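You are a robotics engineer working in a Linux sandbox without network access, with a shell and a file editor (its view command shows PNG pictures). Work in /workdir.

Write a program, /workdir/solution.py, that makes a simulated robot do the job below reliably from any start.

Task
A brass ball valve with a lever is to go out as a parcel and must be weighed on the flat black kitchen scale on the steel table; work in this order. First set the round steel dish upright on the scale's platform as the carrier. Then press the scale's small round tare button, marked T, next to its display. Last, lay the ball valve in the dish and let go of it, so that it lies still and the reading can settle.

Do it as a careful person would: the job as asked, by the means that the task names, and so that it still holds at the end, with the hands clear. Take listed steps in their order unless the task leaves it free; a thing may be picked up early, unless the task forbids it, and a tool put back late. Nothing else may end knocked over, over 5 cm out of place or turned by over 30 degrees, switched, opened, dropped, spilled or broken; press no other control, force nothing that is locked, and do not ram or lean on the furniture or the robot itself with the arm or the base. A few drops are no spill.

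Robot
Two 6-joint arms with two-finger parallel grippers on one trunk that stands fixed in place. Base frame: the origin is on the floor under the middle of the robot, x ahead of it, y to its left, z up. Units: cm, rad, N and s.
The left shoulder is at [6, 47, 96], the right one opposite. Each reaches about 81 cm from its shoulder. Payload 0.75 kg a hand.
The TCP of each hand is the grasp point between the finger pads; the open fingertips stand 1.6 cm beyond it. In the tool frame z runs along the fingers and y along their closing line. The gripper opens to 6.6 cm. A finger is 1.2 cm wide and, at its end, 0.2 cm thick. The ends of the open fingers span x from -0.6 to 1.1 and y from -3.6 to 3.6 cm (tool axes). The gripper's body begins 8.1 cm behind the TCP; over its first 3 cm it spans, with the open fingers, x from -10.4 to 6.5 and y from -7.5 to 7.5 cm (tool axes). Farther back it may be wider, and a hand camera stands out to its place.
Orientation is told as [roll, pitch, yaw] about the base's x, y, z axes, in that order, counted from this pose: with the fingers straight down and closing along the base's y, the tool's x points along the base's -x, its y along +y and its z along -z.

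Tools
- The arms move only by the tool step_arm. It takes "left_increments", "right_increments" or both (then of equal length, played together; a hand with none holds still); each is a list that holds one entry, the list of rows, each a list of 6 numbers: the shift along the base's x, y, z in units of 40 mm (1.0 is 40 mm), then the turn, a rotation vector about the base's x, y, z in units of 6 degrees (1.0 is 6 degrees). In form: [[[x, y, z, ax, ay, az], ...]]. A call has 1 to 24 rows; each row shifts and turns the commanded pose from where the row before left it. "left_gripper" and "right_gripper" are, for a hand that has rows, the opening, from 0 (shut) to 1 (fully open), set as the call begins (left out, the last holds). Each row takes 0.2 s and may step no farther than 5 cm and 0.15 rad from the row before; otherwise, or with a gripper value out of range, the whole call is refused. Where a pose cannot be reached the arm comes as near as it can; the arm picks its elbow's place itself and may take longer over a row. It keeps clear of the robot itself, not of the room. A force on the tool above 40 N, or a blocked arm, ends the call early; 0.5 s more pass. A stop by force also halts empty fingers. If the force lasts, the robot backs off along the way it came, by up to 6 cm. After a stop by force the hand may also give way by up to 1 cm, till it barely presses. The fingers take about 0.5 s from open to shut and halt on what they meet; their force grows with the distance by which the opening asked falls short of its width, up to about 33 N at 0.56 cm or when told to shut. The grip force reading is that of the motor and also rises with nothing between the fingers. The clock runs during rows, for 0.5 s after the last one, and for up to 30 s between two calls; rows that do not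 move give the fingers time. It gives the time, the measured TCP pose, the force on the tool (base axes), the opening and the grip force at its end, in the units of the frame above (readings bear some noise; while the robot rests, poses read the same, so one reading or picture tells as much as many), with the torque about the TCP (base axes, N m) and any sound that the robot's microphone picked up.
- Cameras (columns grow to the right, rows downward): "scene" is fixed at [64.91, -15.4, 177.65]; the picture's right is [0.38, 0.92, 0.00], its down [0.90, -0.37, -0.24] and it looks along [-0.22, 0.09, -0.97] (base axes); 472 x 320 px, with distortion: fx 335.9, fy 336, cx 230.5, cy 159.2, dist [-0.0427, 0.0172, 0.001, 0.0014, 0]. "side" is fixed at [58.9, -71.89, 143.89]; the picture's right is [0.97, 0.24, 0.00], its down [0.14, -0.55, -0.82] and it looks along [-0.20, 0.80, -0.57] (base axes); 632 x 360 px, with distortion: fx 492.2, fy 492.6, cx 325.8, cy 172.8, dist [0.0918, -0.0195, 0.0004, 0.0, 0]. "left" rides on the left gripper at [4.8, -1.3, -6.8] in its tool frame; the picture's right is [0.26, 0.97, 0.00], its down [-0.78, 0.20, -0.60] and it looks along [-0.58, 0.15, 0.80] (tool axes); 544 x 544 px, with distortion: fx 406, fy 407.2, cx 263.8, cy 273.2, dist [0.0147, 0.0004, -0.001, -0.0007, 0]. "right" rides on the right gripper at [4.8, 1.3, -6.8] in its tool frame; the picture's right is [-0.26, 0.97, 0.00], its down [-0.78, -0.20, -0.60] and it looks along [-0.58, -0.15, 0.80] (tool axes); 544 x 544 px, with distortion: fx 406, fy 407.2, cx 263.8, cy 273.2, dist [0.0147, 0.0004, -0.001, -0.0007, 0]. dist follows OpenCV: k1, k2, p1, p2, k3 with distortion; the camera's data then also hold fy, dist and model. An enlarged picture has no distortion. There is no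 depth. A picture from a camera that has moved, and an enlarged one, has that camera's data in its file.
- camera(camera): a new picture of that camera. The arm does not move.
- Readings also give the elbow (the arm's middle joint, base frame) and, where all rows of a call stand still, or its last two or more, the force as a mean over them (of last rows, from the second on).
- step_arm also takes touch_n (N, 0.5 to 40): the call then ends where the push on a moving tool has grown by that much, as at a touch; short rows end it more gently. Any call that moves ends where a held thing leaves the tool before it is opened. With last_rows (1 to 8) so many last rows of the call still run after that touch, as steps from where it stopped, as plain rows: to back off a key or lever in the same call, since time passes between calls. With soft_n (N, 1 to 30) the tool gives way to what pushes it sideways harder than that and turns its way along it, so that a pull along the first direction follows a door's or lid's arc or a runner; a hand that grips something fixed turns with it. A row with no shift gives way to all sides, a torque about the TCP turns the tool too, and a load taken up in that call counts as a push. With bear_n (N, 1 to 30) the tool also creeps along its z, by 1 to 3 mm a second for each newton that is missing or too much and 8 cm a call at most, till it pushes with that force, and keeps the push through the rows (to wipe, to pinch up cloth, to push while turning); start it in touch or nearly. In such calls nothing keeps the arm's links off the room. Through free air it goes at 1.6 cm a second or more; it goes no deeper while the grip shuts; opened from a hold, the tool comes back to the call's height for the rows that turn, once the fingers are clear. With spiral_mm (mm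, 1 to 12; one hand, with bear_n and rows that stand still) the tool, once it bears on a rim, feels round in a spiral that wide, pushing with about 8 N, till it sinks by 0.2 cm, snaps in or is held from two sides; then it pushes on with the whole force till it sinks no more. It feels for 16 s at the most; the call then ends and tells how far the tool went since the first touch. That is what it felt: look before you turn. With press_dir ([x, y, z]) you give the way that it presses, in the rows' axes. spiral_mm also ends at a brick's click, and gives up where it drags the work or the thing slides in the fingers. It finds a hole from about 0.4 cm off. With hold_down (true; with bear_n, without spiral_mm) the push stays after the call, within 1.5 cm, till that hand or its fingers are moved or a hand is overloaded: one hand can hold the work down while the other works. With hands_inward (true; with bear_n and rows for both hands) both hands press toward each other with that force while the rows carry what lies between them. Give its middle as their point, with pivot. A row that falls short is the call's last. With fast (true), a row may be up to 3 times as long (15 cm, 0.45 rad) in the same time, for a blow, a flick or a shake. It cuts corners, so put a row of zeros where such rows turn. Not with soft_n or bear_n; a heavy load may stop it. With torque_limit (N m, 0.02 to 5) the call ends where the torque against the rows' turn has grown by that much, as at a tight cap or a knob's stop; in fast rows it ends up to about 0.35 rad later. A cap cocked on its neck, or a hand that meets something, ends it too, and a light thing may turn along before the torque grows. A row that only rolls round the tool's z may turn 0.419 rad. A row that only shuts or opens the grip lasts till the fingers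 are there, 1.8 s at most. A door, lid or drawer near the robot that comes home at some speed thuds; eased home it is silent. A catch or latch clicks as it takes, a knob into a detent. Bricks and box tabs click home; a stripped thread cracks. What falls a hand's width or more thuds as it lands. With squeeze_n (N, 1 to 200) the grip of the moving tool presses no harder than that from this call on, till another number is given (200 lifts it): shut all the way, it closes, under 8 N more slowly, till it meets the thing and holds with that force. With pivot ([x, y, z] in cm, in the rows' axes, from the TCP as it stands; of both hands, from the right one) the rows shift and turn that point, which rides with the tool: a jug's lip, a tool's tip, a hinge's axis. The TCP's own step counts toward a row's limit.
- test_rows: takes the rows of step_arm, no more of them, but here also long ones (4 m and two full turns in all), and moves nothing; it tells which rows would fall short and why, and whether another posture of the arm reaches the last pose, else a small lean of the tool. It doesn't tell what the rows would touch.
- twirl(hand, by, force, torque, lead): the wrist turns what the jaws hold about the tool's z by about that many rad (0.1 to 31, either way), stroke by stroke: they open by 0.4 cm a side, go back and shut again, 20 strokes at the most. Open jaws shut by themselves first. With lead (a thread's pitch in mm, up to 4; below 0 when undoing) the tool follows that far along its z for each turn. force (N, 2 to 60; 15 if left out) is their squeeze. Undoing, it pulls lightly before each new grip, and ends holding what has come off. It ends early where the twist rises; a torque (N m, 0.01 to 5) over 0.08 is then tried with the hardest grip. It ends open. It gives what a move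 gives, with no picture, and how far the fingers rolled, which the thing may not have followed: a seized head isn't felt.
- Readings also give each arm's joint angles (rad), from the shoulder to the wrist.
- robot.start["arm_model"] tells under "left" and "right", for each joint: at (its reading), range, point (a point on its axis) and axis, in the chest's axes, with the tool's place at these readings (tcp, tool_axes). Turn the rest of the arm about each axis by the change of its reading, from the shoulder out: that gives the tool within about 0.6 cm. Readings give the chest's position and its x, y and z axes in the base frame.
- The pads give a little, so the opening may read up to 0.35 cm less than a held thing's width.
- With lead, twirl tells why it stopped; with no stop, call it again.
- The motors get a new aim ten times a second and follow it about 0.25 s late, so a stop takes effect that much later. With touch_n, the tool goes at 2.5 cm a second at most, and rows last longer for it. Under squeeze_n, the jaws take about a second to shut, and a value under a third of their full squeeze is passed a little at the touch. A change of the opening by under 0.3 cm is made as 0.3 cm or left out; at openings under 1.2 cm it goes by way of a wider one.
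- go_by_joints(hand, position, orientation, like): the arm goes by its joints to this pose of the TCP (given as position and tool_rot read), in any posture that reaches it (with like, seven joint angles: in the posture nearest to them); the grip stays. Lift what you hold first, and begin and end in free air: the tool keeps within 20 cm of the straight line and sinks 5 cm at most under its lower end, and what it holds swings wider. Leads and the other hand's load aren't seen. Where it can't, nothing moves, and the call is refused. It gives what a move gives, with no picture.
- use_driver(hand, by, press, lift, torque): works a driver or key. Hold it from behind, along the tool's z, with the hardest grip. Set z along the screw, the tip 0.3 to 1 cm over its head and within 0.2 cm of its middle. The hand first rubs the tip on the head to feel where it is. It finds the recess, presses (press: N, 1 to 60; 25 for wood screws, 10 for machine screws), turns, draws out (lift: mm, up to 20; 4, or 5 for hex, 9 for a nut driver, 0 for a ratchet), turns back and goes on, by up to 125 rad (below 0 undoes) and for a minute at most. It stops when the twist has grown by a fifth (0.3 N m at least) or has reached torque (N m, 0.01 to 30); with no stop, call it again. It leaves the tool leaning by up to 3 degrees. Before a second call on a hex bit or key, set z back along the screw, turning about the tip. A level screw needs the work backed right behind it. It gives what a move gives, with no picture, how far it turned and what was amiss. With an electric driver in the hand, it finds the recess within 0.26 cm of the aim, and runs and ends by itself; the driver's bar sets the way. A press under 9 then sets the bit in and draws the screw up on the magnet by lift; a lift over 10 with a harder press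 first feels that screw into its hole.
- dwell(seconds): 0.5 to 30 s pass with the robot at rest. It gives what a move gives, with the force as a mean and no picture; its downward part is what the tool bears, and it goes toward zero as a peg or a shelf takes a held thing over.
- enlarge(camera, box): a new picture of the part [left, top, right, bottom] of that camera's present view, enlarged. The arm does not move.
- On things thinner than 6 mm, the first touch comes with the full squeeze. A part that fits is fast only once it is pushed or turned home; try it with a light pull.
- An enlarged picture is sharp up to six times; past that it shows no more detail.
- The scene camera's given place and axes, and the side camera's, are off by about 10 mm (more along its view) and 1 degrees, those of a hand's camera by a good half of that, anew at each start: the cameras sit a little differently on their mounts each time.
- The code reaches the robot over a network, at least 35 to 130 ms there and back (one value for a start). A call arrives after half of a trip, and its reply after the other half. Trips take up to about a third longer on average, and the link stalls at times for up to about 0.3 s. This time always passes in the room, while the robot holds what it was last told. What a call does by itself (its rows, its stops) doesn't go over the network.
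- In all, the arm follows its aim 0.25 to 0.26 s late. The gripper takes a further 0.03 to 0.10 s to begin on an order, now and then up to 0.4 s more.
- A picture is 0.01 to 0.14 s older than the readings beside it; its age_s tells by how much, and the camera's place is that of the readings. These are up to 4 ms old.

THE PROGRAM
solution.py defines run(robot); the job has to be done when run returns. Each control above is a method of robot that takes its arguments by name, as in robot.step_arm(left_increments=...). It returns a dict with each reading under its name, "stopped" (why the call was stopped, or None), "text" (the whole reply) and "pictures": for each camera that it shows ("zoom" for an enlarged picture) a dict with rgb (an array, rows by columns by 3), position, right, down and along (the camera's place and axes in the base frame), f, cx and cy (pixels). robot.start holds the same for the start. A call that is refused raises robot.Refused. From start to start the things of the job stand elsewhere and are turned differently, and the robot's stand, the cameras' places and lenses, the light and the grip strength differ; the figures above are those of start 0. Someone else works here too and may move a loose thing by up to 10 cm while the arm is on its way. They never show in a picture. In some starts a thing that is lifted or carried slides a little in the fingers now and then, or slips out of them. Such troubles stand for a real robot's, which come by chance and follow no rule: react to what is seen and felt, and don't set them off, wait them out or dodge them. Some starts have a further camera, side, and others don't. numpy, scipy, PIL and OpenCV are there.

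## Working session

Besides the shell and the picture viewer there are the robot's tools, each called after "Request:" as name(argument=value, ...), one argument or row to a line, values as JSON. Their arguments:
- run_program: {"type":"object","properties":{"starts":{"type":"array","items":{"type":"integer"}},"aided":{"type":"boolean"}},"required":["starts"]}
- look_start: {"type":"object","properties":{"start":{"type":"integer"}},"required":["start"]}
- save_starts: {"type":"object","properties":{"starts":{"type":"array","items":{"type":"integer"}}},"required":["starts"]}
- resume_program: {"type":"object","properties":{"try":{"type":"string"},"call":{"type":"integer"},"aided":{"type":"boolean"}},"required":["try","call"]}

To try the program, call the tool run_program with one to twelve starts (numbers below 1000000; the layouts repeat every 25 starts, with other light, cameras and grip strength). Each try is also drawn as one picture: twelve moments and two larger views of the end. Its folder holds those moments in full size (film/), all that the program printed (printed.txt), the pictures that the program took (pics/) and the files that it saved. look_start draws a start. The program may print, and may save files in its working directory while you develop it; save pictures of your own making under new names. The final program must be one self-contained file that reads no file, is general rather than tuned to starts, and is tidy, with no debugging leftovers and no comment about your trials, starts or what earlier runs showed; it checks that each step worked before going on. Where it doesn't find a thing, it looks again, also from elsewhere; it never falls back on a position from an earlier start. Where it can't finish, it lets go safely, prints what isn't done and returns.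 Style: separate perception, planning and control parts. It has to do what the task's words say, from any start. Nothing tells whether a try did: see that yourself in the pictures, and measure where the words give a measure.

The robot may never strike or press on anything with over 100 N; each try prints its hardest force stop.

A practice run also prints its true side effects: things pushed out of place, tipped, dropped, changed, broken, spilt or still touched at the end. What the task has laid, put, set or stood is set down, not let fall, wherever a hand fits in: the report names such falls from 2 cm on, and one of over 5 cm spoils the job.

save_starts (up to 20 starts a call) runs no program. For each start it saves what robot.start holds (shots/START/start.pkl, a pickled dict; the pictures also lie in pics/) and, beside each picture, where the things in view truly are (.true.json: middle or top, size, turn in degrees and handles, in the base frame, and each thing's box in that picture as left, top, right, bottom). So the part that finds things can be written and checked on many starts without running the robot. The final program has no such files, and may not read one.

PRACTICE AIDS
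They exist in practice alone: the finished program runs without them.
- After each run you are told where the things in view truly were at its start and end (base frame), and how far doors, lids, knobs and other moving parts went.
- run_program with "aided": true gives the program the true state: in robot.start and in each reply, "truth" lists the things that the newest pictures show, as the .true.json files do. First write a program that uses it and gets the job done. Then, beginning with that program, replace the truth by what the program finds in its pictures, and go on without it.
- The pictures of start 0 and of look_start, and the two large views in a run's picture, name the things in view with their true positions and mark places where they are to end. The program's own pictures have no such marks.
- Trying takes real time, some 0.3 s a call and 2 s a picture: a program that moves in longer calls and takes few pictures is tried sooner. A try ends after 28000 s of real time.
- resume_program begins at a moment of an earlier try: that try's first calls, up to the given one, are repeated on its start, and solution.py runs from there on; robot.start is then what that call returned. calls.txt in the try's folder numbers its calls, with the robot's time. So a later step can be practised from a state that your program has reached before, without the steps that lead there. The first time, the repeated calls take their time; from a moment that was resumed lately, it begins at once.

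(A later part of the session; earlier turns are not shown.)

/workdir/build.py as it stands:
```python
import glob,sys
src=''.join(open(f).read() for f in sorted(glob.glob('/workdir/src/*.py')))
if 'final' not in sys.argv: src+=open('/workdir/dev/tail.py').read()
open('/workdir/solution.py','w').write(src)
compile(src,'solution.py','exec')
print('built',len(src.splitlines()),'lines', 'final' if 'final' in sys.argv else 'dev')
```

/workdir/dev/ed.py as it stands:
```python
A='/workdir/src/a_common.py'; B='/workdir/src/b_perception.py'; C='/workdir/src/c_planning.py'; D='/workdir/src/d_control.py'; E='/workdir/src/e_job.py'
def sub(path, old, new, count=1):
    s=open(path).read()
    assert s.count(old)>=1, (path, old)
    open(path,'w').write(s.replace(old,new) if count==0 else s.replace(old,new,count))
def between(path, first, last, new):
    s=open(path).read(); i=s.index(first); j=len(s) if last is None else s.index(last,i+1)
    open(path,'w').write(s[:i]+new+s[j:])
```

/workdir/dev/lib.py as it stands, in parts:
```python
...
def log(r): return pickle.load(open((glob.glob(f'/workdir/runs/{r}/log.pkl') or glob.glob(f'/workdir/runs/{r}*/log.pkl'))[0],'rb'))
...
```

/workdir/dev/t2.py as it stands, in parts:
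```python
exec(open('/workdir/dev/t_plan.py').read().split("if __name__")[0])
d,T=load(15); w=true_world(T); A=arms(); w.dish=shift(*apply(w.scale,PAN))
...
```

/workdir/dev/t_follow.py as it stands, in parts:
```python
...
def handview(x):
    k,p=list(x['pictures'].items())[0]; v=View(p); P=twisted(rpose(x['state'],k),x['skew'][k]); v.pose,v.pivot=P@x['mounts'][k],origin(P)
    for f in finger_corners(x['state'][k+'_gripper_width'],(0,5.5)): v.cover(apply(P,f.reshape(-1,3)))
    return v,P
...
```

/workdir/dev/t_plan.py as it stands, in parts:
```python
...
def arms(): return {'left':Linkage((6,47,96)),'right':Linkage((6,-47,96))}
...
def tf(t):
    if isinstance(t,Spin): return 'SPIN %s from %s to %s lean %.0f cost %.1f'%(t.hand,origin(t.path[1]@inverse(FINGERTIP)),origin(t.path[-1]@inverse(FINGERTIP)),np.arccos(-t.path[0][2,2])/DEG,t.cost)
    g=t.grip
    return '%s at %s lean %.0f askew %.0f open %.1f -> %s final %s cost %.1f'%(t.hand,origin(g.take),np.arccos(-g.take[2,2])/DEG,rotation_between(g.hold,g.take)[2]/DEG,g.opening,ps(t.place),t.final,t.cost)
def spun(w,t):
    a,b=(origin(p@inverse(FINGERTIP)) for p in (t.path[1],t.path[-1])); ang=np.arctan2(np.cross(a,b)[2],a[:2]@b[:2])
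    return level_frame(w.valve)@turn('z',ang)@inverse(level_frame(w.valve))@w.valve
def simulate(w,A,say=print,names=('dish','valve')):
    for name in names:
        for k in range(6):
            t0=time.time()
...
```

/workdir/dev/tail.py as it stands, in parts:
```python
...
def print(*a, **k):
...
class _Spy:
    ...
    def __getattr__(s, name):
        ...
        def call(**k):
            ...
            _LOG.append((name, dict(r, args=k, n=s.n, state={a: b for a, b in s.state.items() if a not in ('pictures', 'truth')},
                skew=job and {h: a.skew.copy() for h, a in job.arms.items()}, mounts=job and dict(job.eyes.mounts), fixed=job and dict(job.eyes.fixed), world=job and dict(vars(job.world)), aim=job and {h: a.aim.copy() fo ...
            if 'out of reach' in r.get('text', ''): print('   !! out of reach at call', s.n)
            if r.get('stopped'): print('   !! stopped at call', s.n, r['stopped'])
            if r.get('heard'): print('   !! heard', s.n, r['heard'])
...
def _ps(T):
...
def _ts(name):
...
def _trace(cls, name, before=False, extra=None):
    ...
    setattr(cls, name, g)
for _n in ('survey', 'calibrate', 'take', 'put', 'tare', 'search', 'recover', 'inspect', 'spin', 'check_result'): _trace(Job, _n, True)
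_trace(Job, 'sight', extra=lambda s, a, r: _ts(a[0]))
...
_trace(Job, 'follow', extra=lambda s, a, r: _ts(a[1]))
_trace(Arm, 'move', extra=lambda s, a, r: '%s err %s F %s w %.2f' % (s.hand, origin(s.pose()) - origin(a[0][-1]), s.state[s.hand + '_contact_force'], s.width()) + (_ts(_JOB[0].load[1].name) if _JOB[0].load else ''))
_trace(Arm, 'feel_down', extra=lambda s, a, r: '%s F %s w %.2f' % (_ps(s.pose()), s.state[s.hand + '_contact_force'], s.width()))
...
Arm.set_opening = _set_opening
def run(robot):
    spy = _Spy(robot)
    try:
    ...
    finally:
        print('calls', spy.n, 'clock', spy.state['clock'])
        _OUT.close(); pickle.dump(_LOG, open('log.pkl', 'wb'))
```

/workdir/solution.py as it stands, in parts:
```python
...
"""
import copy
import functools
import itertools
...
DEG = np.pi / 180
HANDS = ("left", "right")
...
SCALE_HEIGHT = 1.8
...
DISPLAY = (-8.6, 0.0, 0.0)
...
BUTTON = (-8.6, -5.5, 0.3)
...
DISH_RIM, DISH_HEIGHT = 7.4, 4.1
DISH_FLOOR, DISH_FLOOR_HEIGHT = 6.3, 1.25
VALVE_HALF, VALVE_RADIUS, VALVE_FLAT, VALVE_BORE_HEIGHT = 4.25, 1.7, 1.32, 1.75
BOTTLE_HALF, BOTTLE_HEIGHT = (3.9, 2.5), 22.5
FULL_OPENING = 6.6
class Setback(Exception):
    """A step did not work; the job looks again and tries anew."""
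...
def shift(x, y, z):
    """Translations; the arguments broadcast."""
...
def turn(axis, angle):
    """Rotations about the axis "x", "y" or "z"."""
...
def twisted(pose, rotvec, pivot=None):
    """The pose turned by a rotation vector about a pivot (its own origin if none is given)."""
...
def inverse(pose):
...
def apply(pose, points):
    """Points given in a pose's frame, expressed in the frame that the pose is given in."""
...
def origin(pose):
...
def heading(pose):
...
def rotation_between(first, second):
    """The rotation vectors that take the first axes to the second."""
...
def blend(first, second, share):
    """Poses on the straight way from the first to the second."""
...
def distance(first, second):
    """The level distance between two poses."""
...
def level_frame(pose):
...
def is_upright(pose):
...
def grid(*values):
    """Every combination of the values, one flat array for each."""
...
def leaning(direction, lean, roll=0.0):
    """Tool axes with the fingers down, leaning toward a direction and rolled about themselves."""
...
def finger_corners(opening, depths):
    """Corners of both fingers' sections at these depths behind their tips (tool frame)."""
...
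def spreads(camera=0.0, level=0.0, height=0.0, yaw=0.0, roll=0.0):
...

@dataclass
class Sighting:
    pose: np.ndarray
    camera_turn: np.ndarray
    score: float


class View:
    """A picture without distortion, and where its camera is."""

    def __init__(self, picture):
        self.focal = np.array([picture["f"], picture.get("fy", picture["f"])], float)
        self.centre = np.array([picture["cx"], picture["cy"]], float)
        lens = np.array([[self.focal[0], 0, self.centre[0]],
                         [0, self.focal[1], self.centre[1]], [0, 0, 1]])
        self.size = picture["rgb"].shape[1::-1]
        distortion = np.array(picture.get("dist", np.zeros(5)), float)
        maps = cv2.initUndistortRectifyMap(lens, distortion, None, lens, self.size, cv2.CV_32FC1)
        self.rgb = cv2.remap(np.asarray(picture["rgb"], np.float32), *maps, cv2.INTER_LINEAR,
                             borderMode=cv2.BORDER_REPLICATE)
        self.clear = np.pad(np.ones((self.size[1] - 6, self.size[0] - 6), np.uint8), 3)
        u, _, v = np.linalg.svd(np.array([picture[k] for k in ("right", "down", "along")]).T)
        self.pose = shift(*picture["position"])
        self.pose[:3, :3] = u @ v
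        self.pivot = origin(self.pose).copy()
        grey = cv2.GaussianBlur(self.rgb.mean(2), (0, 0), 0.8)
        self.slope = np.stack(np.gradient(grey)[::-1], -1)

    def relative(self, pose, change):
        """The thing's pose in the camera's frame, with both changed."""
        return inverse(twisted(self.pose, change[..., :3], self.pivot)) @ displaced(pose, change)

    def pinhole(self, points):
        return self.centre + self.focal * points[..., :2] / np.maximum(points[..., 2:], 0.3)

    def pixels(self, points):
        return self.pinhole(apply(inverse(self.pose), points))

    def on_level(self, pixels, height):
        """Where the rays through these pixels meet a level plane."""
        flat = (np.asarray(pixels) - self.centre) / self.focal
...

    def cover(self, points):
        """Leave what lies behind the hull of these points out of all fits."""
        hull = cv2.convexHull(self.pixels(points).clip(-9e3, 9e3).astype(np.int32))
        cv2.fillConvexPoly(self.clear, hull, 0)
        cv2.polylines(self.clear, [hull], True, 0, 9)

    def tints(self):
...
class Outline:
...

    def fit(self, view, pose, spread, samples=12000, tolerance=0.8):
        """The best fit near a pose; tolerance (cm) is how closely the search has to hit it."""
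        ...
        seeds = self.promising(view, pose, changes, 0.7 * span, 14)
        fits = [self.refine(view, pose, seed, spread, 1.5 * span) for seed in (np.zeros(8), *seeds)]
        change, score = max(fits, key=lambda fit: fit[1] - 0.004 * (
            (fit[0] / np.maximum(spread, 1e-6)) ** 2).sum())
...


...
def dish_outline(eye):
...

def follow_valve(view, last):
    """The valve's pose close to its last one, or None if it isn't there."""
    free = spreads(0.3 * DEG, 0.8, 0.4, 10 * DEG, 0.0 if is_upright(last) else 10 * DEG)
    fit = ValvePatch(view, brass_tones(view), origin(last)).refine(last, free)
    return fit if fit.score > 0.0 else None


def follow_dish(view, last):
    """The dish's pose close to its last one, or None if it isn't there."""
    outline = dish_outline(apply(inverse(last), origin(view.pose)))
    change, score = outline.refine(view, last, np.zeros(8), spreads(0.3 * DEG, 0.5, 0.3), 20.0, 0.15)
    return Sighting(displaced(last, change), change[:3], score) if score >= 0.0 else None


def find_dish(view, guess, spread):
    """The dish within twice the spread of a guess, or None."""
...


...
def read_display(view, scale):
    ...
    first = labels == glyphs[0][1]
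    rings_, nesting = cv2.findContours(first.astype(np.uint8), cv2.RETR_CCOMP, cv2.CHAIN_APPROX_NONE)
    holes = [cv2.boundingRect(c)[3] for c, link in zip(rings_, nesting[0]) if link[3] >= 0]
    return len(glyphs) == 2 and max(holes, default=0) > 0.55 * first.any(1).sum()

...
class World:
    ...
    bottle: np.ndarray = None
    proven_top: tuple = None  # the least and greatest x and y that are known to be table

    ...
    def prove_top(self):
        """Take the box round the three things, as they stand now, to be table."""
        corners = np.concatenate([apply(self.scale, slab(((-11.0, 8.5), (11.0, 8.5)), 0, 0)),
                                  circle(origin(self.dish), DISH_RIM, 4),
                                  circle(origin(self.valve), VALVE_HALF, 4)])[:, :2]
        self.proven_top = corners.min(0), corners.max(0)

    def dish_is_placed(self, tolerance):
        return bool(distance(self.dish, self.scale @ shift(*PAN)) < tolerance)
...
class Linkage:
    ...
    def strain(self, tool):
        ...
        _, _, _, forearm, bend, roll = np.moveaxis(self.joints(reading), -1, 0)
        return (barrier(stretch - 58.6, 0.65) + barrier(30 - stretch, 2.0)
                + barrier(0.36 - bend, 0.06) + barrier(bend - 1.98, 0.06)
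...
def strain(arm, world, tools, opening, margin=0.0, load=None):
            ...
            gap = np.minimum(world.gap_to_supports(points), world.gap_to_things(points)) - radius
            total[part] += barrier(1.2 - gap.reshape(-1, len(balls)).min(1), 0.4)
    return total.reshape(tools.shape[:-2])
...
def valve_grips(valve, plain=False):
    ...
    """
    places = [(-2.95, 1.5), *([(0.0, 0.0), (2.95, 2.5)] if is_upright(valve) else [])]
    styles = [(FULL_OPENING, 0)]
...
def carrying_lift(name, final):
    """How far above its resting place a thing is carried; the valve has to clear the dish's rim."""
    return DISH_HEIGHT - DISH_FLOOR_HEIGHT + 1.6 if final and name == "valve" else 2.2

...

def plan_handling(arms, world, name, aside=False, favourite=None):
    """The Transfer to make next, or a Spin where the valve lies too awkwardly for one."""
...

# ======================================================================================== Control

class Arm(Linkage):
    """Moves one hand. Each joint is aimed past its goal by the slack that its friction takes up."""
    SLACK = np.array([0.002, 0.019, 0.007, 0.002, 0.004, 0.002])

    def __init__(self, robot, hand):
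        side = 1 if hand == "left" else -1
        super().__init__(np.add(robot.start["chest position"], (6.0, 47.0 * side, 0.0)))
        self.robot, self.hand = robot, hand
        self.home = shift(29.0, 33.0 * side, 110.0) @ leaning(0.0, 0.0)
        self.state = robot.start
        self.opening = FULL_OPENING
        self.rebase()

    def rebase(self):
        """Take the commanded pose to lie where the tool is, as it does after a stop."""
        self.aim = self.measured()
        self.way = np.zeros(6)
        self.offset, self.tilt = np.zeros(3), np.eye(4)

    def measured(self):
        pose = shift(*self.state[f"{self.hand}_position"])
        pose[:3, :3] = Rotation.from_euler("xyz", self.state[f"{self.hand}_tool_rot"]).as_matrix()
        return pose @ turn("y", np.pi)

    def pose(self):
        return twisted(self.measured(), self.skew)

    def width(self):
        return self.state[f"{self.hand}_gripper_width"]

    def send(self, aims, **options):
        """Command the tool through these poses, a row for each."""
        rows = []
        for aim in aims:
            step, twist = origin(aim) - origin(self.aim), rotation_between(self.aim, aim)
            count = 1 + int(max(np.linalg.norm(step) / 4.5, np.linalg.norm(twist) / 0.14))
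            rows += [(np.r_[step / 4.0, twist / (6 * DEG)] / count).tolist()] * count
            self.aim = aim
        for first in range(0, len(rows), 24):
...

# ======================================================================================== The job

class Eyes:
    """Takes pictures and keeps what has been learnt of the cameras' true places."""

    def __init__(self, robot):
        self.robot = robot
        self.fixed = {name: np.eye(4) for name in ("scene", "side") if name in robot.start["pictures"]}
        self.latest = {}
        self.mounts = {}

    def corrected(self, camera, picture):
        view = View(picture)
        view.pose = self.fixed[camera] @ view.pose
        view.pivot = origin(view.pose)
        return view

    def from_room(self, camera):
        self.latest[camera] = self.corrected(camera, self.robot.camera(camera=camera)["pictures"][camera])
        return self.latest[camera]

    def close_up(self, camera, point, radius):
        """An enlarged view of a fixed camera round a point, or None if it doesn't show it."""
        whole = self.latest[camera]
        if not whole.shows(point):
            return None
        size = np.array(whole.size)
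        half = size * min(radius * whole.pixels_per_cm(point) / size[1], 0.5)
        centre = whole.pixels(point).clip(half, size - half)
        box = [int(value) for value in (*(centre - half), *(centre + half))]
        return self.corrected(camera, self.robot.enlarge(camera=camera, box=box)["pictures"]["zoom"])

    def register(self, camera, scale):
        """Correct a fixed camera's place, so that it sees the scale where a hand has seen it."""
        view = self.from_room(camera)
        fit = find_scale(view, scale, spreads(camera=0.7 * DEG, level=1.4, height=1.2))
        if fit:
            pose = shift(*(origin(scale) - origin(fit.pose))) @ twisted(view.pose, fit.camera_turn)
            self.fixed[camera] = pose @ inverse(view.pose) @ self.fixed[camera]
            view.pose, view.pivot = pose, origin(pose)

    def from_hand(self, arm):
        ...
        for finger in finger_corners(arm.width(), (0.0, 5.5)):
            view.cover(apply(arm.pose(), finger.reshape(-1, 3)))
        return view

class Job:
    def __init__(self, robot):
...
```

```bash
cd /workdir && cat > /tmp/e1.py <<'EOF'
exec(open('/workdir/dev/ed.py').read())
# ---------------------------------------------------------------- perception
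sub(B,'''    def fit(self, view, pose, spread, samples=12000, tolerance=0.8):''','''    def fit(self, view, pose, spread, samples=12000, tolerance=0.8, least=0.45):''')
sub(B,'''        fits = [self.refine(view, pose, seed, spread, 1.5 * span) for seed in (np.zeros(8), *seeds)]
''','''        fits = [self.refine(view, pose, seed, spread, 1.5 * span, least)
                for seed in (np.zeros(8), *seeds)]
''')
between(B,'def follow_valve','def find_dish','''def follow_valve(view, last):
    """The valve close to its last pose, in a view from close by, or None if it isn't there."""
    free = spreads(0.3 * DEG, 0.8, 0.4, 10 * DEG, 0.0 if is_upright(last) else 10 * DEG)
    fit = ValvePatch(view, brass_tones(view), origin(last)).refine(last, free)
    return fit if fit.score > 0.76 and distance(fit.pose, last) < 1.8 else None


def follow_dish(view, last):
    """The dish close to its last pose, in a view from close by, or None if it isn't there."""
    outline = dish_outline(apply(inverse(last), origin(view.pose)))
    fit = outline.fit(view, last, spreads(0.3 * DEG, 0.7, 0.25), 6000, 0.3, least=0.2)
    return fit if fit.score > 0.5 else None


''')
sub(B,'''    def cover(self, points):
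        """Leave what lies behind the hull of these points out of all fits."""
        hull = cv2.convexHull(self.pixels(points).clip(-9e3, 9e3).astype(np.int32))
        cv2.fillConvexPoly(self.clear, hull, 0)
        cv2.polylines(self.clear, [hull], True, 0, 9)
''','''    def covered(self, points):
        """A copy in which what lies behind the hull of these points is left out of all fits."""
        view = copy.copy(self)
        view.clear = self.clear.copy()
        hull = cv2.convexHull(self.pixels(points).clip(-9e3, 9e3).astype(np.int32))
        cv2.fillConvexPoly(view.clear, hull, 0)
        cv2.polylines(view.clear, [hull], True, 0, 9)
        return view
''')
sub(B,'''    rings_, nesting = cv2.findContours(first.astype(np.uint8), cv2.RETR_CCOMP, cv2.CHAIN_APPROX_NONE)
    holes = [cv2.boundingRect(c)[3] for c, link in zip(rings_, nesting[0]) if link[3] >= 0]
''','''    loops, links = cv2.findContours(first.astype(np.uint8), cv2.RETR_CCOMP, cv2.CHAIN_APPROX_NONE)
    holes = [cv2.boundingRect(loop)[3] for loop, link in zip(loops, links[0]) if link[3] >= 0]
''')
s=open(E).read()
eyes=s[s.index('class Eyes:'):s.index('class Job:')].rstrip()+'\n'
eyes=eyes.replace("            view.cover(apply(arm.pose(), finger.reshape(-1, 3)))","            view = view.covered(apply(arm.pose(), finger.reshape(-1, 3)))")
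open(B,'a').write('''

def behind_dish(view, dish):
    return view.covered(apply(dish, thing_balls("dish")[0] * (1.08, 1.08, 1.05)))


def behind_valve(view, valve):
    return view.covered(apply(valve, 1.15 * np.concatenate([points for points, _ in VALVE_PARTS])))


def sight(world, name, view, spread):
    """A thing near its last place or else anywhere in a view, or None."""
    last = getattr(world, name)
    if name == "scale":
        if world.dish is not None:
            view = behind_dish(view, world.dish)
        fit = last is not None and find_scale(view, last, spread + spreads(level=1.2, yaw=1 * DEG))
        return fit or find_scale(view, shift(55, 0, world.table + SCALE_HEIGHT),
                                 spreads(spread[0], 19.0, 0.8, 90 * DEG))
    guess = shift(52, 0, 0) if last is None else last.copy()
    for _ in range(2):
        guess[2, 3] = world.resting_height(name, guess)
        if name == "valve":
            fit = find_valve(view, guess[2, 3], spread)
        else:
            fit = last is not None and find_dish(view, guess, spread + spreads(level=1.2))
            fit = fit or find_dish(view, guess, spread + spreads(level=21.0))
        if not fit or abs(world.resting_height(name, fit.pose) - guess[2, 3]) < 0.5:
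            break
        guess = last = fit.pose.copy()
    return fit


'''+eyes)

# ---------------------------------------------------------------- planning
sub(C,'barrier(stretch - 58.6, 0.65)','barrier(stretch - 56.2, 0.7)')
sub(C,'barrier(1.2 - gap.reshape(-1, len(balls)).min(1), 0.4)','barrier(2.1 - gap.reshape(-1, len(balls)).min(1), 0.25)')
sub(C,'places = [(-2.95, 1.5), *([(0.0, 0.0), (2.95, 2.5)] if is_upright(valve) else [])]','places = [(-2.95, 0.0), *([(0.0, 1.5), (2.95, 1.5)] if is_upright(valve) else [])]')
sub(C,'return DISH_HEIGHT - DISH_FLOOR_HEIGHT + 1.6 if final and name == "valve" else 2.2','return DISH_HEIGHT - DISH_FLOOR_HEIGHT + 1.8 if final and name == "valve" else 2.5')
between(C,'@dataclass\nclass Spin','def plan_handling','''@dataclass
class Spin:
    """A push of the shut fingers that swings the valve round on its foot."""
    hand: str
    path: np.ndarray  # tool poses in the valve's level frame; the first is clear of the valve
    cost: float  # of the push and of taking the valve afterward


def valve_pushes():
    """Contacts on the valve's nuts and ends (x inward), and the poses that pushes lead it through.

    The valve turns about a point beyond its middle, the farther out the less leverage a push has.
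    """
    contacts = [shift(x, side * VALVE_FLAT, -0.2) @ turn("z", -side * np.pi / 2)
                for x in (-3.3, 3.3) for side in (-1, 1)]
    contacts += [turn("z", end) @ shift(-VALVE_HALF, 0, -0.2) for end in (0, np.pi)]
    pushes = []
    for contact, slant in itertools.product(contacts, (-35 * DEG, 0.0, 35 * DEG)):
        force = (contact @ turn("z", slant))[:3, 0]
        leverage = np.cross(origin(contact), force)[2]
        if abs(leverage) > 2.0:
            centre = shift(*np.cross((0, 0, VALVE_DRAG_RADIUS ** 2 / leverage), force))
            for arc in np.sign(leverage) * np.arange(25, 90, 15) * DEG:
                swing = turn("z", np.linspace(0, arc, 6))
                pushes.append((contact, centre @ swing @ inverse(centre)))
    return map(np.array, zip(*pushes))


def taking_outlook(arms, world, places):
    """The cost of taking the valve at these places, rising gently where it is out of reach."""
    cost = np.min([grip.doubt + handling_strain(arm, world.without("valve"), grip, places, 2.5, True)
                   for arm in arms.values() for grip in valve_grips(world.valve)], 0)
    return np.minimum(cost, 8.0) + 4.0 * np.log(np.maximum(cost / 8.0, 1.0))


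def plan_spin(arms, world):
    """The push that best turns the valve to where a hand can take it, or None."""
    frame, others = level_frame(world.valve), world.without("valve")
    contacts, motions = valve_pushes()
    outlook = taking_outlook(arms, world, frame @ motions[:, -2:]).mean(1)
    outlook += 0.5 * abs(heading(motions[:, -1]))

    push, way, lean = grid(range(len(contacts)), np.arange(-30, 31, 10) * DEG,
                           np.r_[25:50:8, 52:59:2] * DEG)
    frames = frame @ motions[push][:, [0, *range(6)]]
    tips = frames @ contacts[push, None] @ shift(np.r_[-2.2, [-0.3] * 6], 0, 0)
    into_valve = inverse(frames @ inverse(frame) @ world.valve)
    fingers = finger_corners(0.0, np.arange(6.0)).reshape(-1, 3)
    spins = []
    for hand, arm in arms.items():
        direction = arm.bearing(frame) + way
        tools = shift(*np.moveaxis(origin(tips), -1, 0)) @ leaning(direction, lean)[:, None] @ FINGERTIP
        entry = np.stack([tools[:, 0], backed_off(tools[:, 0])], 1)
        cost = np.maximum(strain(arm, world, entry, 0.0).max(1), strain(arm, others, tools, 0.0).max(1))
        facing = np.cos(heading(tips) - direction[:, None]).min(1)
        lever = gap_to_lever(apply(into_valve @ tools, fingers)).min((1, 2))
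        cost[(cost > STRAIN_LIMIT) | (facing < 0.25) | (lever < 0.4)] = np.inf
        cost = 0.5 * cost + outlook[push] + way ** 2
        spins.append(Spin(hand, inverse(frame) @ tools[cost.argmin()], cost.min()))
    best = min(spins, key=lambda spin: spin.cost)
    return best if np.isfinite(best.cost) else None


''')
sub(A,'BOTTLE_HALF, BOTTLE_HEIGHT =','VALVE_DRAG_RADIUS = 2.1  # how far from its middle the table\'s friction acts on it\nBOTTLE_HALF, BOTTLE_HEIGHT =')
sub(A,'import copy\n','import contextlib\nimport copy\n')

# ---------------------------------------------------------------- control
open(D,'w').write('''

# ======================================================================================== Control

class Arm(Linkage):
    """Moves one hand. Each joint is aimed past its goal by what it gives to weight and friction."""
    SLACK = np.array([0.002, 0.0, 0.007, 0.002, 0.004, 0.002])
    SAG, LOAD_SAG, SHOULDER_SLACK = 5.9e-4, 2.0e-4, 4.2e-4  # for each cm that the wrist is out

    def __init__(self, robot, hand):
        side = 1 if hand == "left" else -1
        super().__init__(np.add(robot.start["chest position"], (6.0, 47.0 * side, 0.0)))
        self.robot, self.hand = robot, hand
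        self.home = shift(29.0, 33.0 * side, 110.0) @ leaning(0.0, 0.0)
        self.state = robot.start
        self.opening = FULL_OPENING
        self.loaded = False
        self.stalls = 0
        self.rebase()

    def measured(self):
        pose = shift(*self.state[f"{self.hand}_position"])
        pose[:3, :3] = Rotation.from_euler("xyz", self.state[f"{self.hand}_tool_rot"]).as_matrix()
        return pose @ turn("y", np.pi)

    def pose(self):
        return twisted(self.measured(), self.skew)

    def width(self):
        return self.state[f"{self.hand}_gripper_width"]

    def holds_something(self):
        return self.opening == 0.0 and self.width() > 0.1

    def heard(self, sound):
        return sound in str(self.state.get("heard"))

    def overshot(self, joints):
        """The pose to aim at so that the joints come to rest at these angles."""
        out = self.UPPER_ARM * np.cos(joints[1]) + self.FOREARM * np.cos(joints[1] - joints[2])
        give = self.SLACK * self.way
        give[1] = out * (self.SAG + self.LOAD_SAG * self.loaded + self.SHOULDER_SLACK * self.way[1])
        return self.reading(joints + give)

    def rebase(self):
        """Take the commanded pose to lie where the tool is, as it does after a stop."""
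        self.aim, self.way = self.measured(), np.zeros(6)
        neutral = self.overshot(self.joints(self.aim))
        self.offset = origin(self.aim) - origin(neutral)
        self.tilt = inverse(shift(*self.offset) @ neutral) @ self.aim

    def aims_for(self, tools, since):
        """The commands that make the tool pass these poses, coming from the pose since."""
        last, aims = self.joints(self.as_read(since)), []
        for joints in self.joints(self.as_read(tools)):
            moving = abs(joints - last) > 0.0015
            self.way = np.where(moving, np.sign(joints - last), self.way)
            last = np.where(moving, joints, last)
            aims.append(shift(*self.offset) @ self.overshot(joints) @ self.tilt)
        return aims

    def send(self, aims, **options):
        """Command the tool through these poses, a row for each; tells whether it got through.

        With the arm stretched, the joints' friction alone may read as an overload and stall it.
        A few such stalls leave the caller to go on; any other stop is a setback.
        """
        rows = []
        for aim in aims:
            step, twist = origin(aim) - origin(self.aim), rotation_between(self.aim, aim)
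            count = 1 + int(max(np.linalg.norm(step) / 4.5, np.linalg.norm(twist) / 0.14))
            rows += [(np.r_[step / 4.0, twist / (6 * DEG)] / count).tolist()] * count
            self.aim = aim
        for first in range(0, len(rows), 24):
            options[f"{self.hand}_increments"] = [rows[first:first + 24]]
            self.state = self.robot.step_arm(**options)
            stop = self.state["stopped"]
            if stop or "out of reach" in self.state["text"]:
                self.rebase()
                self.stalls += 1
                if stop and "force" in stop and self.stretch(self.aim) > 53 and self.stalls <= 6:
                    return False
                self.stalls = 0
                raise Setback(f"the {self.hand} arm was held up: {stop or 'out of reach'}")
        self.stalls = 0
        return True

    def glide(self, knots, pace):
        """Command a smooth way through the poses, at about pace cm a row."""
        ends = np.stack([self.pose(), *knots])
        shifts = np.linalg.norm(np.diff(origin(ends), axis=0), axis=1)
        turns = np.linalg.norm(rotation_between(ends[:-1], ends[1:]), axis=1)
        legs = np.maximum(shifts / pace, turns / min(0.1, 0.06 * pace)) + 1e-6
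        marks = np.r_[0, np.cumsum(legs)]
        even = np.linspace(0, 1, int(1.25 * marks[-1]) + 2)[1:]
        along = marks[-1] * (even - 0.4 * np.sin(2 * np.pi * even) / (2 * np.pi))
        leg = np.searchsorted(marks, along).clip(1, len(legs)) - 1
        tools = blend(ends[leg], ends[leg + 1], (along - marks[leg]) / legs[leg])
        while not self.send(self.aims_for(np.concatenate([tools, tools[-1:]]), self.pose())):
            tools = tools[np.linalg.norm(origin(tools) - origin(self.pose()), axis=1).argmin():]

    def move(self, knots, pace, tolerance=np.inf):
        """Go through the poses and learn from the miss; try twice more to get within tolerance."""
        goal = knots[-1]
        for attempt in range(3):
            self.glide([goal] if attempt else knots, pace)
            miss = origin(goal) - origin(self.pose())
            if np.linalg.norm(miss) > (1.6 if attempt == 2 else 3.5):
                raise Setback(f"the {self.hand} hand did not get to its goal")
            self.offset += 0.7 * miss
            self.tilt = self.tilt @ blend(np.eye(4), inverse(shift(*miss) @ self.pose()) @ goal, 0.7)
            if np.linalg.norm(miss) < tolerance:
                return

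    def feel_down(self, lowest, press):
        """Sink toward a pose, till a click or till the tool stays press cm behind its aim.

        Tells whether it met something.
        """
        last = self.pose()
        for above in np.arange(last[2, 3] - lowest[2, 3] - 0.4, -press - 0.4, -0.4):
            goal = shift(0, 0, above) @ lowest
            self.send(self.aims_for(blend(last, goal, (0.5, 1.0)), last))
            last, miss = goal, origin(goal) - origin(self.pose())
            if self.heard("click") or -miss[2] > press:
                return True
            if -miss[2] < 0.3:
                self.offset[:2] += 0.4 * miss[:2]
        return False

    def ease(self):
        """Stop pressing and bearing, without moving."""
        self.way, self.loaded = np.zeros(6), False
        self.send(self.aims_for(self.pose()[None], self.pose()))

    def set_opening(self, opening):
        if opening != self.opening or (opening and abs(self.width() - opening) > 0.5):
            self.opening = opening
            while not self.send([self.aim] * 4, **{f"{self.hand}_gripper": opening / FULL_OPENING}):
                continue


class Body:
    """Both arms, moved along planned routes through the world as it is believed to be."""

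    def __init__(self, robot, world):
        self.arms = {hand: Arm(robot, hand) for hand in HANDS}
        self.world = world

    def travel(self, arm, goal, load=None, tolerance=np.inf):
        if load:
            route = plan_route(arm, self.world.without(load.name), arm.pose(), goal, arm.width(), load)
        else:
            route = plan_route(arm, self.world, arm.pose(), goal, arm.opening)
        arm.move(route, 1.6 if load else 3.0, tolerance)

    def go_home(self):
        for arm in self.arms.values():
            if np.linalg.norm(origin(arm.pose()) - origin(arm.home)) > 3:
                self.travel(arm, arm.home)
            arm.set_opening(FULL_OPENING)
''')

# ---------------------------------------------------------------- job
open(E,'w').write('''

# ======================================================================================== The job

class Scout:
    """Keeps the world up to date by looking."""

    def __init__(self, robot, body, world):
        self.eyes, self.body, self.arms, self.world = Eyes(robot), body, body.arms, world
        self.calibrated = False

    def look(self, arm, target, reach, like=None):
        if arm.hand not in self.eyes.mounts:
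            self.eyes.from_hand(arm)
        mount = self.eyes.mounts[arm.hand]
        self.body.travel(arm, plan_viewpoint(arm, self.world, mount, target, reach, like))
        arm.set_opening(FULL_OPENING)
        return self.eyes.from_hand(arm)

    def sight(self, name, view, by_hand):
        camera = (1.5 if self.calibrated else 3.5) * DEG * by_hand
        height = 0.1 if self.calibrated and not by_hand else 0.5
        return sight(self.world, name, view, spreads(camera=camera, height=height))

    def note(self, name, view, by_hand):
        """Look for a thing in a view and keep its place; tells whether it was found."""
        fit = self.sight(name, view, by_hand)
        if fit:
            setattr(self.world, name, fit.pose)
        return bool(fit)

    def note_bottle(self, views):
        pose = find_bottle(views, self.world.table)
        if pose is not None:
            self.world.bottle = pose

    def survey(self):
        """With the hands at home, find all three things, by the fixed cameras if they can."""
        self.body.go_home()
        missing = ["scale", "dish", "valve"]
        for camera in self.eyes.fixed:
            if missing:
                view = self.eyes.from_room(camera)
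                missing = [name for name in missing if not self.note(name, view, False)]
        for name in missing:
            self.search(name)
        if not self.calibrated:
            self.calibrate()

    def search(self, name):
        """Sweep the table with the hands' cameras for a thing."""
        last = getattr(self.world, name)
        places = [] if last is None else [origin(last)]
        places += [(x, y, self.world.table) for y in (0, -26, 26) for x in (46, 66)]
        for place in places:
            arm = self.arms["left" if place[1] > 0 else "right"]
            found = self.note(name, self.look(arm, np.array(place, float), 36.0), True)
            self.body.go_home()
            if found:
                return
        raise Setback(f"the {name} is nowhere to be seen")

    def calibrate(self):
        """Learn from the scale how each hand's camera and the fixed ones truly stand."""
        world, poses = self.world, {}
        self.note_bottle([self.eyes.from_hand(arm) for arm in self.arms.values()])
        for hand, arm in self.arms.items():
            for reach in (34.0, 44.0):
                view = behind_dish(self.look(arm, origin(world.scale), reach), world.dish)
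                fit = find_scale(view, world.scale, spreads(4 * DEG, 1.6, 0.9, 0.6 * DEG))
                if fit:
                    break
            else:
                raise Setback(f"the {hand} camera doesn't find the scale")
            arm.skew = rotation_between(arm.measured(), twisted(arm.pose(), fit.camera_turn))
            poses[hand] = fit.pose
            self.body.go_home()
        world.scale = poses[min(poses, key=lambda hand: distance(poses[hand], self.arms[hand].home))]
        world.table = world.scale[2, 3] - SCALE_HEIGHT
        for camera in self.eyes.fixed:
            self.eyes.register(camera, world.scale)
        world.dish = world.valve = None
        self.calibrated = True
        self.survey()
        self.note_bottle([*self.eyes.latest.values(), *map(self.eyes.from_hand, self.arms.values())])

    def inspect(self, arm, name):
        """Measure a thing, and a bottle that stands near it, with the hand that is to handle it."""
        world = self.world
        if world.bottle is not None and distance(world.bottle, getattr(world, name)) < 20:
            self.note_bottle([self.look(arm, apply(world.bottle, (0, 0, 4.0)), 32.0)])
        for reach in {"dish": (27.0, 38.0), "valve": (21.0, 34.0)}[name]:
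            if self.note(name, self.look(arm, origin(getattr(world, name)), reach), True):
                return
        raise Setback(f"the {name} is no longer where it was seen")

    def follow(self, name, view):
        """Check from close by that a thing is still in its place, and refine that."""
        fit = {"dish": follow_dish, "valve": follow_valve}[name](view, getattr(self.world, name))
        if not fit:
            raise Setback(f"the {name} has been moved")
        setattr(self.world, name, fit.pose)
        return fit

    def check_goal(self, arm, grip):
        """With a thing held over its goal, see that the goal is still there; gives its shift."""
        world, view = self.world, self.eyes.from_hand(arm)
        held = arm.pose() @ inverse(grip.hold)
        if grip.name == "valve":
            before = origin(world.dish)
            self.follow("dish", behind_valve(view, held @ inverse(world.frame("valve")) @ world.valve))
            return shift(*(origin(world.dish) - before)[:2], 0)
        return np.eye(4)

    def display_is_zero(self):
        """Read the display, by a fixed camera if one can, else by a hand's; None if none can."""
        middle = apply(self.world.scale, DISPLAY)
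        for camera in self.eyes.latest:
            view = self.eyes.close_up(camera, middle, 9.0)
            fit = view and self.sight("scale", view, False)
            answer = fit and read_display(view, fit.pose)
            if answer is not None:
                return answer
        view = self.look(self.arms[plan_press(self.arms, self.world)[0]], middle, 20.0)
        fit = self.sight("scale", view, True)
        self.body.go_home()
        if fit:
            view.pose = twisted(view.pose, fit.camera_turn, view.pivot)
        return fit and read_display(view, fit.pose)


class Job:
    """The steps. Each round looks how things stand and does what is next, or does it again."""
    MOST_ROUNDS, MOST_SETBACKS = 24, 9

    def __init__(self, robot):
        self.robot, self.world = robot, World()
        self.body = Body(robot, self.world)
        self.arms = self.body.arms
        self.scout = Scout(robot, self.body, self.world)
        self.placed = self.tared = self.laid = False
        self.load = None  # while a thing is held: the arm, the grip and where it may be set down

    def run(self):
        setbacks = 0
        for _ in range(self.MOST_ROUNDS):
            try:
                self.let_go()
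                if self.step():
                    print("Done: the valve lies in the dish on the tared scale.")
                    return
            except (Setback, self.robot.Refused) as setback:
                print("Setback:", setback)
                setbacks += 1
                if setbacks == self.MOST_SETBACKS:
                    break
        with contextlib.suppress(Setback, self.robot.Refused):
            self.let_go()
            self.body.go_home()
        steps = {"setting the dish on the scale": self.placed, "taring the scale": self.tared,
                 "laying the valve in the dish": self.laid}
        print("Not done:", ", ".join(step for step, done in steps.items() if not done))

    def step(self):
        """Look how things stand and do the next thing; tells whether all is done."""
        world = self.world
        self.scout.survey()
        world.prove_top()
        self.placed = world.dish_is_placed(2.2 if self.tared else 1.6)
        self.tared &= self.placed
        if not self.tared and (world.valve_is_in_dish() or world.over_scale(world.valve)):
            self.handle("valve", aside=True)
        elif not self.placed:
            self.handle("dish")
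        elif not self.tared:
            self.tare()
        elif not world.valve_is_in_dish():
            self.handle("valve")
        else:
            self.robot.dwell(seconds=2.0)
            self.tared = self.laid = not self.scout.display_is_zero()
        return self.laid

    def tare(self):
        world = self.world
        hand, tool = plan_press(self.arms, world)
        arm = self.arms[hand]
        view = self.scout.look(arm, apply(world.scale, np.add(DISPLAY, BUTTON) / 2), 20.0, tool)
        if not self.scout.note("scale", view, True):
            raise Setback("the scale is no longer where it was seen")
        tool = plan_press({hand: arm}, world)[1]
        arm.set_opening(0.0)
        self.body.travel(arm, shift(0, 0, 3.5) @ tool)
        arm.move([shift(0, 0, 1.2) @ tool], 0.7, tolerance=0.3)
        arm.feel_down(shift(0, 0, -1.0) @ tool, 0.8)
        clicked = arm.heard("click")
        arm.move([shift(0, 0, 4.0) @ tool], 1.0)
        self.body.go_home()
        zero = self.scout.display_is_zero()
        self.tared = clicked if zero is None else zero
        if not self.tared:
            raise Setback("the scale did not take the tare")

    def plan_handling(self, name, aside, favourite=None):
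        return plan_handling(self.arms, self.world, name, aside, favourite)

    def handle(self, name, aside=False):
        """Bring the dish or the valve a step nearer to its goal, or put it aside."""
        arm = self.arms[self.plan_handling(name, aside).hand]
        self.scout.inspect(arm, name)
        plan = self.plan_handling(name, aside, arm.hand)
        if plan.hand != arm.hand:
            self.body.go_home()
            arm = self.arms[plan.hand]
        if isinstance(plan, Spin):
            self.spin(arm, plan.path)
        else:
            self.take(arm, plan.grip)
            self.put(arm, plan.grip, plan.place, plan.final)

    def approach(self, arm, name, tool, opening):
        """Bring the hand to a pose given in a thing's level frame, watching the thing on the way."""
        arm.set_opening(opening)
        self.body.travel(arm, backed_off(self.world.frame(name) @ tool))
        for share, tolerance in ((0.45, np.inf), (0.0, 0.45)):
            self.scout.follow(name, self.scout.eyes.from_hand(arm))
            goal = self.world.frame(name) @ tool
            arm.move([blend(goal, backed_off(goal), share)], 0.8, tolerance)

    def spin(self, arm, path):
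        self.approach(arm, "valve", path[0], 0.0)
        tools = self.world.frame("valve") @ path
        arm.move(tools[1:], 0.45)
        arm.move([shift(0, 0, 0.5) @ tools[-1] @ shift(0, 0, -2.0), backed_off(tools[-1])], 1.0)

    def take(self, arm, grip):
        self.approach(arm, grip.name, grip.take, grip.opening)
        tool = self.world.frame(grip.name) @ grip.lift
        self.load = arm, grip, tool
        arm.set_opening(0.0)
        width = arm.width()
        if not grip.width[0] < width < grip.width[1]:
            raise Setback(f"the fingers did not shut on the {grip.name} as they should")
        arm.loaded = True
        arm.move([shift(0, 0, carrying_lift(grip.name, False)) @ tool], 0.7, tolerance=0.7)
        if not arm.holds_something() or abs(arm.width() - width) > 0.35:
            raise Setback(f"the {grip.name} slipped as it was lifted")

    def put(self, arm, grip, place, final):
        name, world = grip.name, self.world
        hover = shift(0, 0, carrying_lift(name, final)) @ place @ grip.hold
        self.body.travel(arm, hover, grip, tolerance=0.7)
        if not arm.holds_something():
            raise Setback(f"the {name} slipped out of the fingers")
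        if final:
            place = self.scout.check_goal(arm, grip) @ place
        self.load = arm, grip, place @ grip.hold
        setattr(world, name, place @ inverse(world.frame(name)) @ getattr(world, name))
        self.let_go()

    def let_go(self):
        """Set down what a hand holds, and bring hands that are among the things up out of them."""
        if self.load:
            arm, grip, tool = self.load
            if arm.loaded and arm.holds_something():
                self.set_down(arm, grip, tool)
            arm.ease()
            arm.set_opening(grip.opening)
            self.load = None
            arm.move([backed_off(arm.pose())], 1.0)
        for arm in self.arms.values():
            if arm.pose()[2, 3] < self.world.table + 4.5:
                arm.move([backed_off(arm.pose())], 1.0)

    def set_down(self, arm, grip, tool):
        """Lower a held thing till it rests: at the given pose if it gets there, else where it is."""
        if distance(arm.pose(), tool) > 2.0:
            try:
                self.body.travel(arm, shift(0, 0, carrying_lift(grip.name, False)) @ tool, grip)
            except Setback:
                tool = shift(0, 0, tool[2, 3] - arm.pose()[2, 3]) @ arm.pose()
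        arm.feel_down(shift(0, 0, -1.5) @ tool, 0.6)


def run(robot):
    Job(robot).run()
''')
sub(C,'''        """Take the box round the three things, as they stand now, to be table."""
''','''        """Take the box round the three things, wherever they have rested, to be table."""
''')
sub(C,'''                                  circle(origin(self.valve), VALVE_HALF, 4)])[:, :2]
        self.proven_top = corners.min(0), corners.max(0)
''','''                                  circle(origin(self.valve), VALVE_HALF, 4)])[:, :2]
        corners = np.array([*corners, *self.proven_top])
        self.proven_top = corners.min(0), corners.max(0)
''')
sub(C,'proven_top: tuple = None  #','proven_top: tuple = ()  #')

T='/workdir/dev/tail.py'
sub(T,'mounts=job and dict(job.eyes.mounts), fixed=job and dict(job.eyes.fixed)','mounts=job and dict(job.scout.eyes.mounts), fixed=job and dict(job.scout.eyes.fixed), load=job and job.load and vars(job.load[1])')
between(T,"for _n in ('survey'","_trace(Arm, 'move'","""for _n in ('survey', 'calibrate', 'search', 'inspect'): _trace(Scout, _n, True)
for _n in ('take', 'put', 'tare', 'spin', 'set_down'): _trace(Job, _n, True)
_trace(Scout, 'sight', extra=lambda s, a, r: _ts(a[0]))
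_trace(Scout, 'note_bottle', extra=lambda s, a, r: _ps(s.world.bottle) + _ts('bottle') + ' skew ' + str({h: x.skew / DEG for h, x in s.arms.items()}))
_trace(Job, 'plan_handling'); _trace(Scout, 'display_is_zero'); _trace(Scout, 'check_goal')
_trace(Scout, 'follow', extra=lambda s, a, r: _ts(a[0]))
""")
sub(T,"print('   !! stopped at call', s.n, r['stopped'])","print('[ !! stopped at call', s.n, r['stopped'][:90], 'stretch', ['%.1f' % a.stretch(a.measured()) for a in job.arms.values()])")
sub(T,"print('calls', spy.n, 'clock', spy.state['clock'])","print('calls', spy.n, 'clock', spy.state['clock'], 'stops', sum(bool(x.get('stopped')) for _, x in _LOG))")
sub(T,"def run(robot):","_EXTRA_\ndef run(robot):")
open('/workdir/build.py','w').write('''import glob,sys
src=''.join(open(f).read() for f in sorted(glob.glob('/workdir/src/*.py')))
if 'final' not in sys.argv: src+=open('/workdir/dev/tail.py').read().replace('_EXTRA_',''.join(open(f).read() for f in sys.argv[1:]))
open('/workdir/solution.py','w').write(src)
compile(src,'solution.py','exec')
print('built',len(src.splitlines()),'lines', 'final' if 'final' in sys.argv else 'dev', sys.argv[1:])
''')
sub('/workdir/dev/t_follow.py',"v.cover(apply(P,f.reshape(-1,3)))","v=v.covered(apply(P,f.reshape(-1,3)))")
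between('/workdir/dev/t_plan.py','def spun','def simulate','''def spun(w,t):
    cs,ms=valve_pushes(); tips=origin(t.path[1:]@inverse(FINGERTIP))
    k=np.linalg.norm(origin(ms@cs[:,None]@shift(-.3,0,0))-tips,axis=-1).sum(1).argmin()
    print('      contact',origin(cs[k]),'arc %.0f'%(heading(ms[k,-1])/DEG),'drift',(level_frame(w.valve)@ms[k,-1]-level_frame(w.valve))[:2,3])
    return level_frame(w.valve)@ms[k,-1]@inverse(level_frame(w.valve))@w.valve
''')
sub('/workdir/dev/t_plan.py',"    g=t.grip\n","    g=t.grip\n")
EOF
python /tmp/e1.py && python build.py && nproc && (for s in 3 7 13 15 18 21 22 23 24; do echo $s; done | xargs -P 4 -n 1 sh -c 'python dev/t_plan.py $0 > /tmp/p$0.txt 2>&1'; for s in 3 7 13 15 18 21 22 23 24; do cat /tmp/p$s.txt; done)
```

```text
built 1710 lines dev []
2
== 3 scale [57.   8.  86.8] yaw 0 dish [ 41.3 -21.8  85. ] yaw 0 valve [ 75.   -17.4   86.75] yaw 46
   dish right at [ 3.8  -5.89  3.35] lean 15 askew 0 open 4.2 -> [39.9 -9.2 85. ] yaw 0 final False cost 0.0 1.8s
   dish left at [-3.8   5.89  3.35] lean 15 askew 0 open 4.2 -> [58.8  8.  86.8] yaw 20 final True cost 0.3 1.8s
   valve right at [-3.3   0.06  0.54] lean 56 askew -10 open 6.6 -> [37.9  -3.2  86.75] yaw -15 final False cost 4.9 3.6s
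   valve left at [-0.14  0.    0.63] lean 35 askew 0 open 6.6 -> [58.8  8.  89.8] yaw -30 final True cost 2.1 32.8s
== 7 scale [52.   8.9 86.8] yaw 0 dish [ 43.7 -15.1  85. ] yaw 0 valve [67.8  -7.7  86.75] yaw 125
   dish right at [ 3.8  -5.89  3.35] lean 15 askew 0 open 4.2 -> [42.3 -8.5 85. ] yaw -15 final False cost 0.0 1.5s
   dish left at [-5.2   4.7   3.35] lean 15 askew -0 open 4.2 -> [53.8  8.9 86.8] yaw -10 final True cost 0.7 1.3s
   valve SPIN right from [-3.3   1.62 -0.2 ] to [-3.26 -1.74 -0.2 ] lean 58 cost 16.7 5.8s
      contact [-3.3   1.32 -0.2 ] arc 40 drift [0.52 0.75]
   valve SPIN right from [ 4.55 -0.   -0.2 ] to [ 2.29  3.24 -0.2 ] lean 49 cost 6.1 9.9s
      contact [ 4.25 -0.   -0.2 ] arc 40 drift [ 1.07 -0.62]
   valve right at [ 3.24 -0.    0.58] lean 49 askew 0 open 6.6 -> [40.3  -6.5  86.75] yaw -60 final False cost 5.2 4.8s
   valve left at [-0.06  0.    0.65] lean 28 askew 0 open 6.6 -> [53.8  8.9 89.8] yaw -60 final True cost 2.1 31.5s
== 13 scale [58.1  8.  86.8] yaw 0 dish [ 48.1 -18.5  85. ] yaw 0 valve [ 75.3  -17.5   86.75] yaw 83
   dish right at [ 2.15 -6.67  3.35] lean 15 askew -0 open 4.2 -> [46.7 -7.9 85. ] yaw -15 final False cost 0.0 1.5s
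   dish left at [-5.2   4.7   3.35] lean 15 askew -0 open 4.2 -> [59.9  8.  86.8] yaw 10 final True cost 12.6 1.1s
   valve SPIN right from [-4.55 -0.   -0.2 ] to [-0.95  3.95 -0.2 ] lean 52 cost 7.7 5.9s
      contact [-4.25  0.   -0.2 ] arc -55 drift [-0.01  1.67]
   valve right at [-3.3  -0.06  0.54] lean 56 askew 10 open 6.6 -> [59.21  7.42 89.8 ] yaw 40 final True cost 6.1 8.3s
== 15 scale [52.  16.  86.8] yaw 0 dish [ 40.9 -13.1  85. ] yaw 0 valve [ 74.1  -15.7   86.75] yaw 42
   dish right at [ 2.15 -6.67  3.35] lean 15 askew -0 open 4.2 -> [39.5 -6.5 85. ] yaw 0 final False cost 0.0 3.8s
   dish left at [-3.2   6.24  3.35] lean 15 askew 0 open 4.2 -> [53.8 16.  86.8] yaw 0 final True cost 0.1 3.7s
   valve SPIN right from [-4.55 -0.   -0.2 ] to [-3.4   2.22 -0.2 ] lean 52 cost 6.3 10.5s
      contact [-4.25  0.   -0.2 ] arc -25 drift [0.34 0.71]
   valve right at [-3.3   0.06  0.54] lean 56 askew -10 open 6.6 -> [39.5  -2.5  86.75] yaw 120 final False cost 6.0 5.3s
   valve left at [-2.89 -0.    0.65] lean 28 askew 0 open 6.6 -> [53.8 16.  89.8] yaw 120 final True cost 0.5 11.7s
== 18 scale [52.  28.6 86.8] yaw 0 dish [39.8 -4.8 85. ] yaw 0 valve [62.6  -5.3  86.75] yaw 162
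   dish left at [-1.47  6.85  3.35] lean 15 askew 0 open 4.2 -> [53.8 28.6 86.8] yaw 0 final True cost 0.0 7.5s
   valve SPIN right from [ 4.55 -0.   -0.2 ] to [ 2.29  3.24 -0.2 ] lean 41 cost 3.3 17.6s
      contact [ 4.25 -0.   -0.2 ] arc 40 drift [ 1.04 -0.67]
   valve right at [ 3.17 -0.    0.61] lean 42 askew 0 open 6.6 -> [40.4   5.8  86.75] yaw -165 final False cost 2.5 9.4s
   valve left at [-2.97  0.    0.65] lean 21 askew 0 open 6.6 -> [53.8 28.6 89.8] yaw -170 final True cost 0.3 17.7s
== 21 scale [52.   7.4 86.8] yaw 0 dish [ 40.6 -18.4  85. ] yaw 0 valve [66.2  -8.5  86.75] yaw -12
   dish right at [ 3.8  -5.89  3.35] lean 15 askew 0 open 4.2 -> [39.2 -9.8 85. ] yaw 0 final False cost 0.0 3.0s
   dish left at [-3.2   6.24  3.35] lean 15 askew 0 open 4.2 -> [53.8  7.4 86.8] yaw 0 final True cost 0.3 1.9s
   valve right at [-3.22 -0.1   0.58] lean 49 askew 20 open 6.6 -> [37.2  -5.8  86.75] yaw 120 final False cost 4.6 5.3s
   valve left at [-2.81 -0.    0.63] lean 35 askew 0 open 6.6 -> [53.8  7.4 89.8] yaw 130 final True cost 0.6 42.4s
== 22 scale [59.8  8.  86.8] yaw 0 dish [ 39.7 -17.1  85. ] yaw 0 valve [ 68.3  -10.3   86.75] yaw 0
   dish right at [ 3.8  -5.89  3.35] lean 15 askew 0 open 4.2 -> [38.3 -8.5 85. ] yaw 0 final False cost 0.0 5.5s
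   dish left at [-4.7   5.2   3.35] lean 15 askew -0 open 4.2 -> [61.6  8.  86.8] yaw 10 final True cost 0.1 4.8s
   valve right at [-3.23 -0.05  0.58] lean 49 askew 10 open 6.6 -> [40.3  -4.5  86.75] yaw -15 final False cost 2.4 6.9s
   valve left at [-3.09  0.    0.63] lean 35 askew 0 open 5.0 -> [62.38  7.55 89.8 ] yaw -30 final True cost 1.4 36.7s
== 23 scale [57.4 18.  86.8] yaw 0 dish [ 44.4 -14.6  85. ] yaw 0 valve [65.4   3.3  86.75] yaw -120
   dish right at [ 2.15 -6.67  3.35] lean 15 askew -0 open 4.2 -> [43. -6. 85.] yaw 0 final False cost 0.0 4.9s
   dish left at [-3.2   6.24  3.35] lean 15 askew 0 open 4.2 -> [59.2 18.  86.8] yaw 0 final True cost 0.1 5.0s
   valve SPIN right from [ 4.55  0.   -0.2 ] to [ 3.4  -2.22 -0.2 ] lean 56 cost 16.7 11.4s
      contact [ 4.25 -0.   -0.2 ] arc -25 drift [0.1  0.78]
   valve SPIN right from [ 3.3   1.62 -0.2 ] to [ 3.89 -0.44 -0.2 ] lean 58 cost 16.3 9.3s
      contact [ 3.3   1.32 -0.2 ] arc -25 drift [-0.47  0.3 ]
   valve SPIN left from [ 3.3  -1.62 -0.2 ] to [ 3.79  1.72 -0.2 ] lean 49 cost 15.9 7.4s
      contact [ 3.3  -1.32 -0.2 ] arc 40 drift [-0.08 -0.87]
   valve SPIN right from [ 4.55 -0.   -0.2 ] to [ 3.4  -2.22 -0.2 ] lean 56 cost 15.8 3.0s
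      contact [ 4.25 -0.   -0.2 ] arc -25 drift [0.24 0.75]
   valve SPIN right from [ 3.3   1.62 -0.2 ] to [ 3.89 -0.44 -0.2 ] lean 58 cost 14.0 2.3s
      contact [ 3.3   1.32 -0.2 ] arc -25 drift [-0.41  0.37]
   valve left at [ 3.31 -0.    0.54] lean 56 askew 0 open 5.0 -> [43.    2.   86.75] yaw 180 final False cost 13.1 3.3s
   LOOP
== 24 scale [52.   2.5 86.8] yaw 0 dish [ 45.6 -23.8  85. ] yaw 0 valve [ 71.8  -30.9   86.75] yaw -52
   dish right at [-4.7  -5.2   3.35] lean 15 askew -0 open 4.2 -> [53.8  2.5 86.8] yaw 0 final True cost 0.1 4.9s
   valve SPIN right from [-4.55  0.   -0.2 ] to [-2.29 -3.24 -0.2 ] lean 33 cost 1.6 13.5s
      contact [-4.25  0.   -0.2 ] arc 40 drift [ 0.48 -1.14]
   valve right at [-3.17  0.    0.61] lean 42 askew 0 open 5.0 -> [54.49  3.08 89.8 ] yaw 40 final True cost 1.6 4.1s
```

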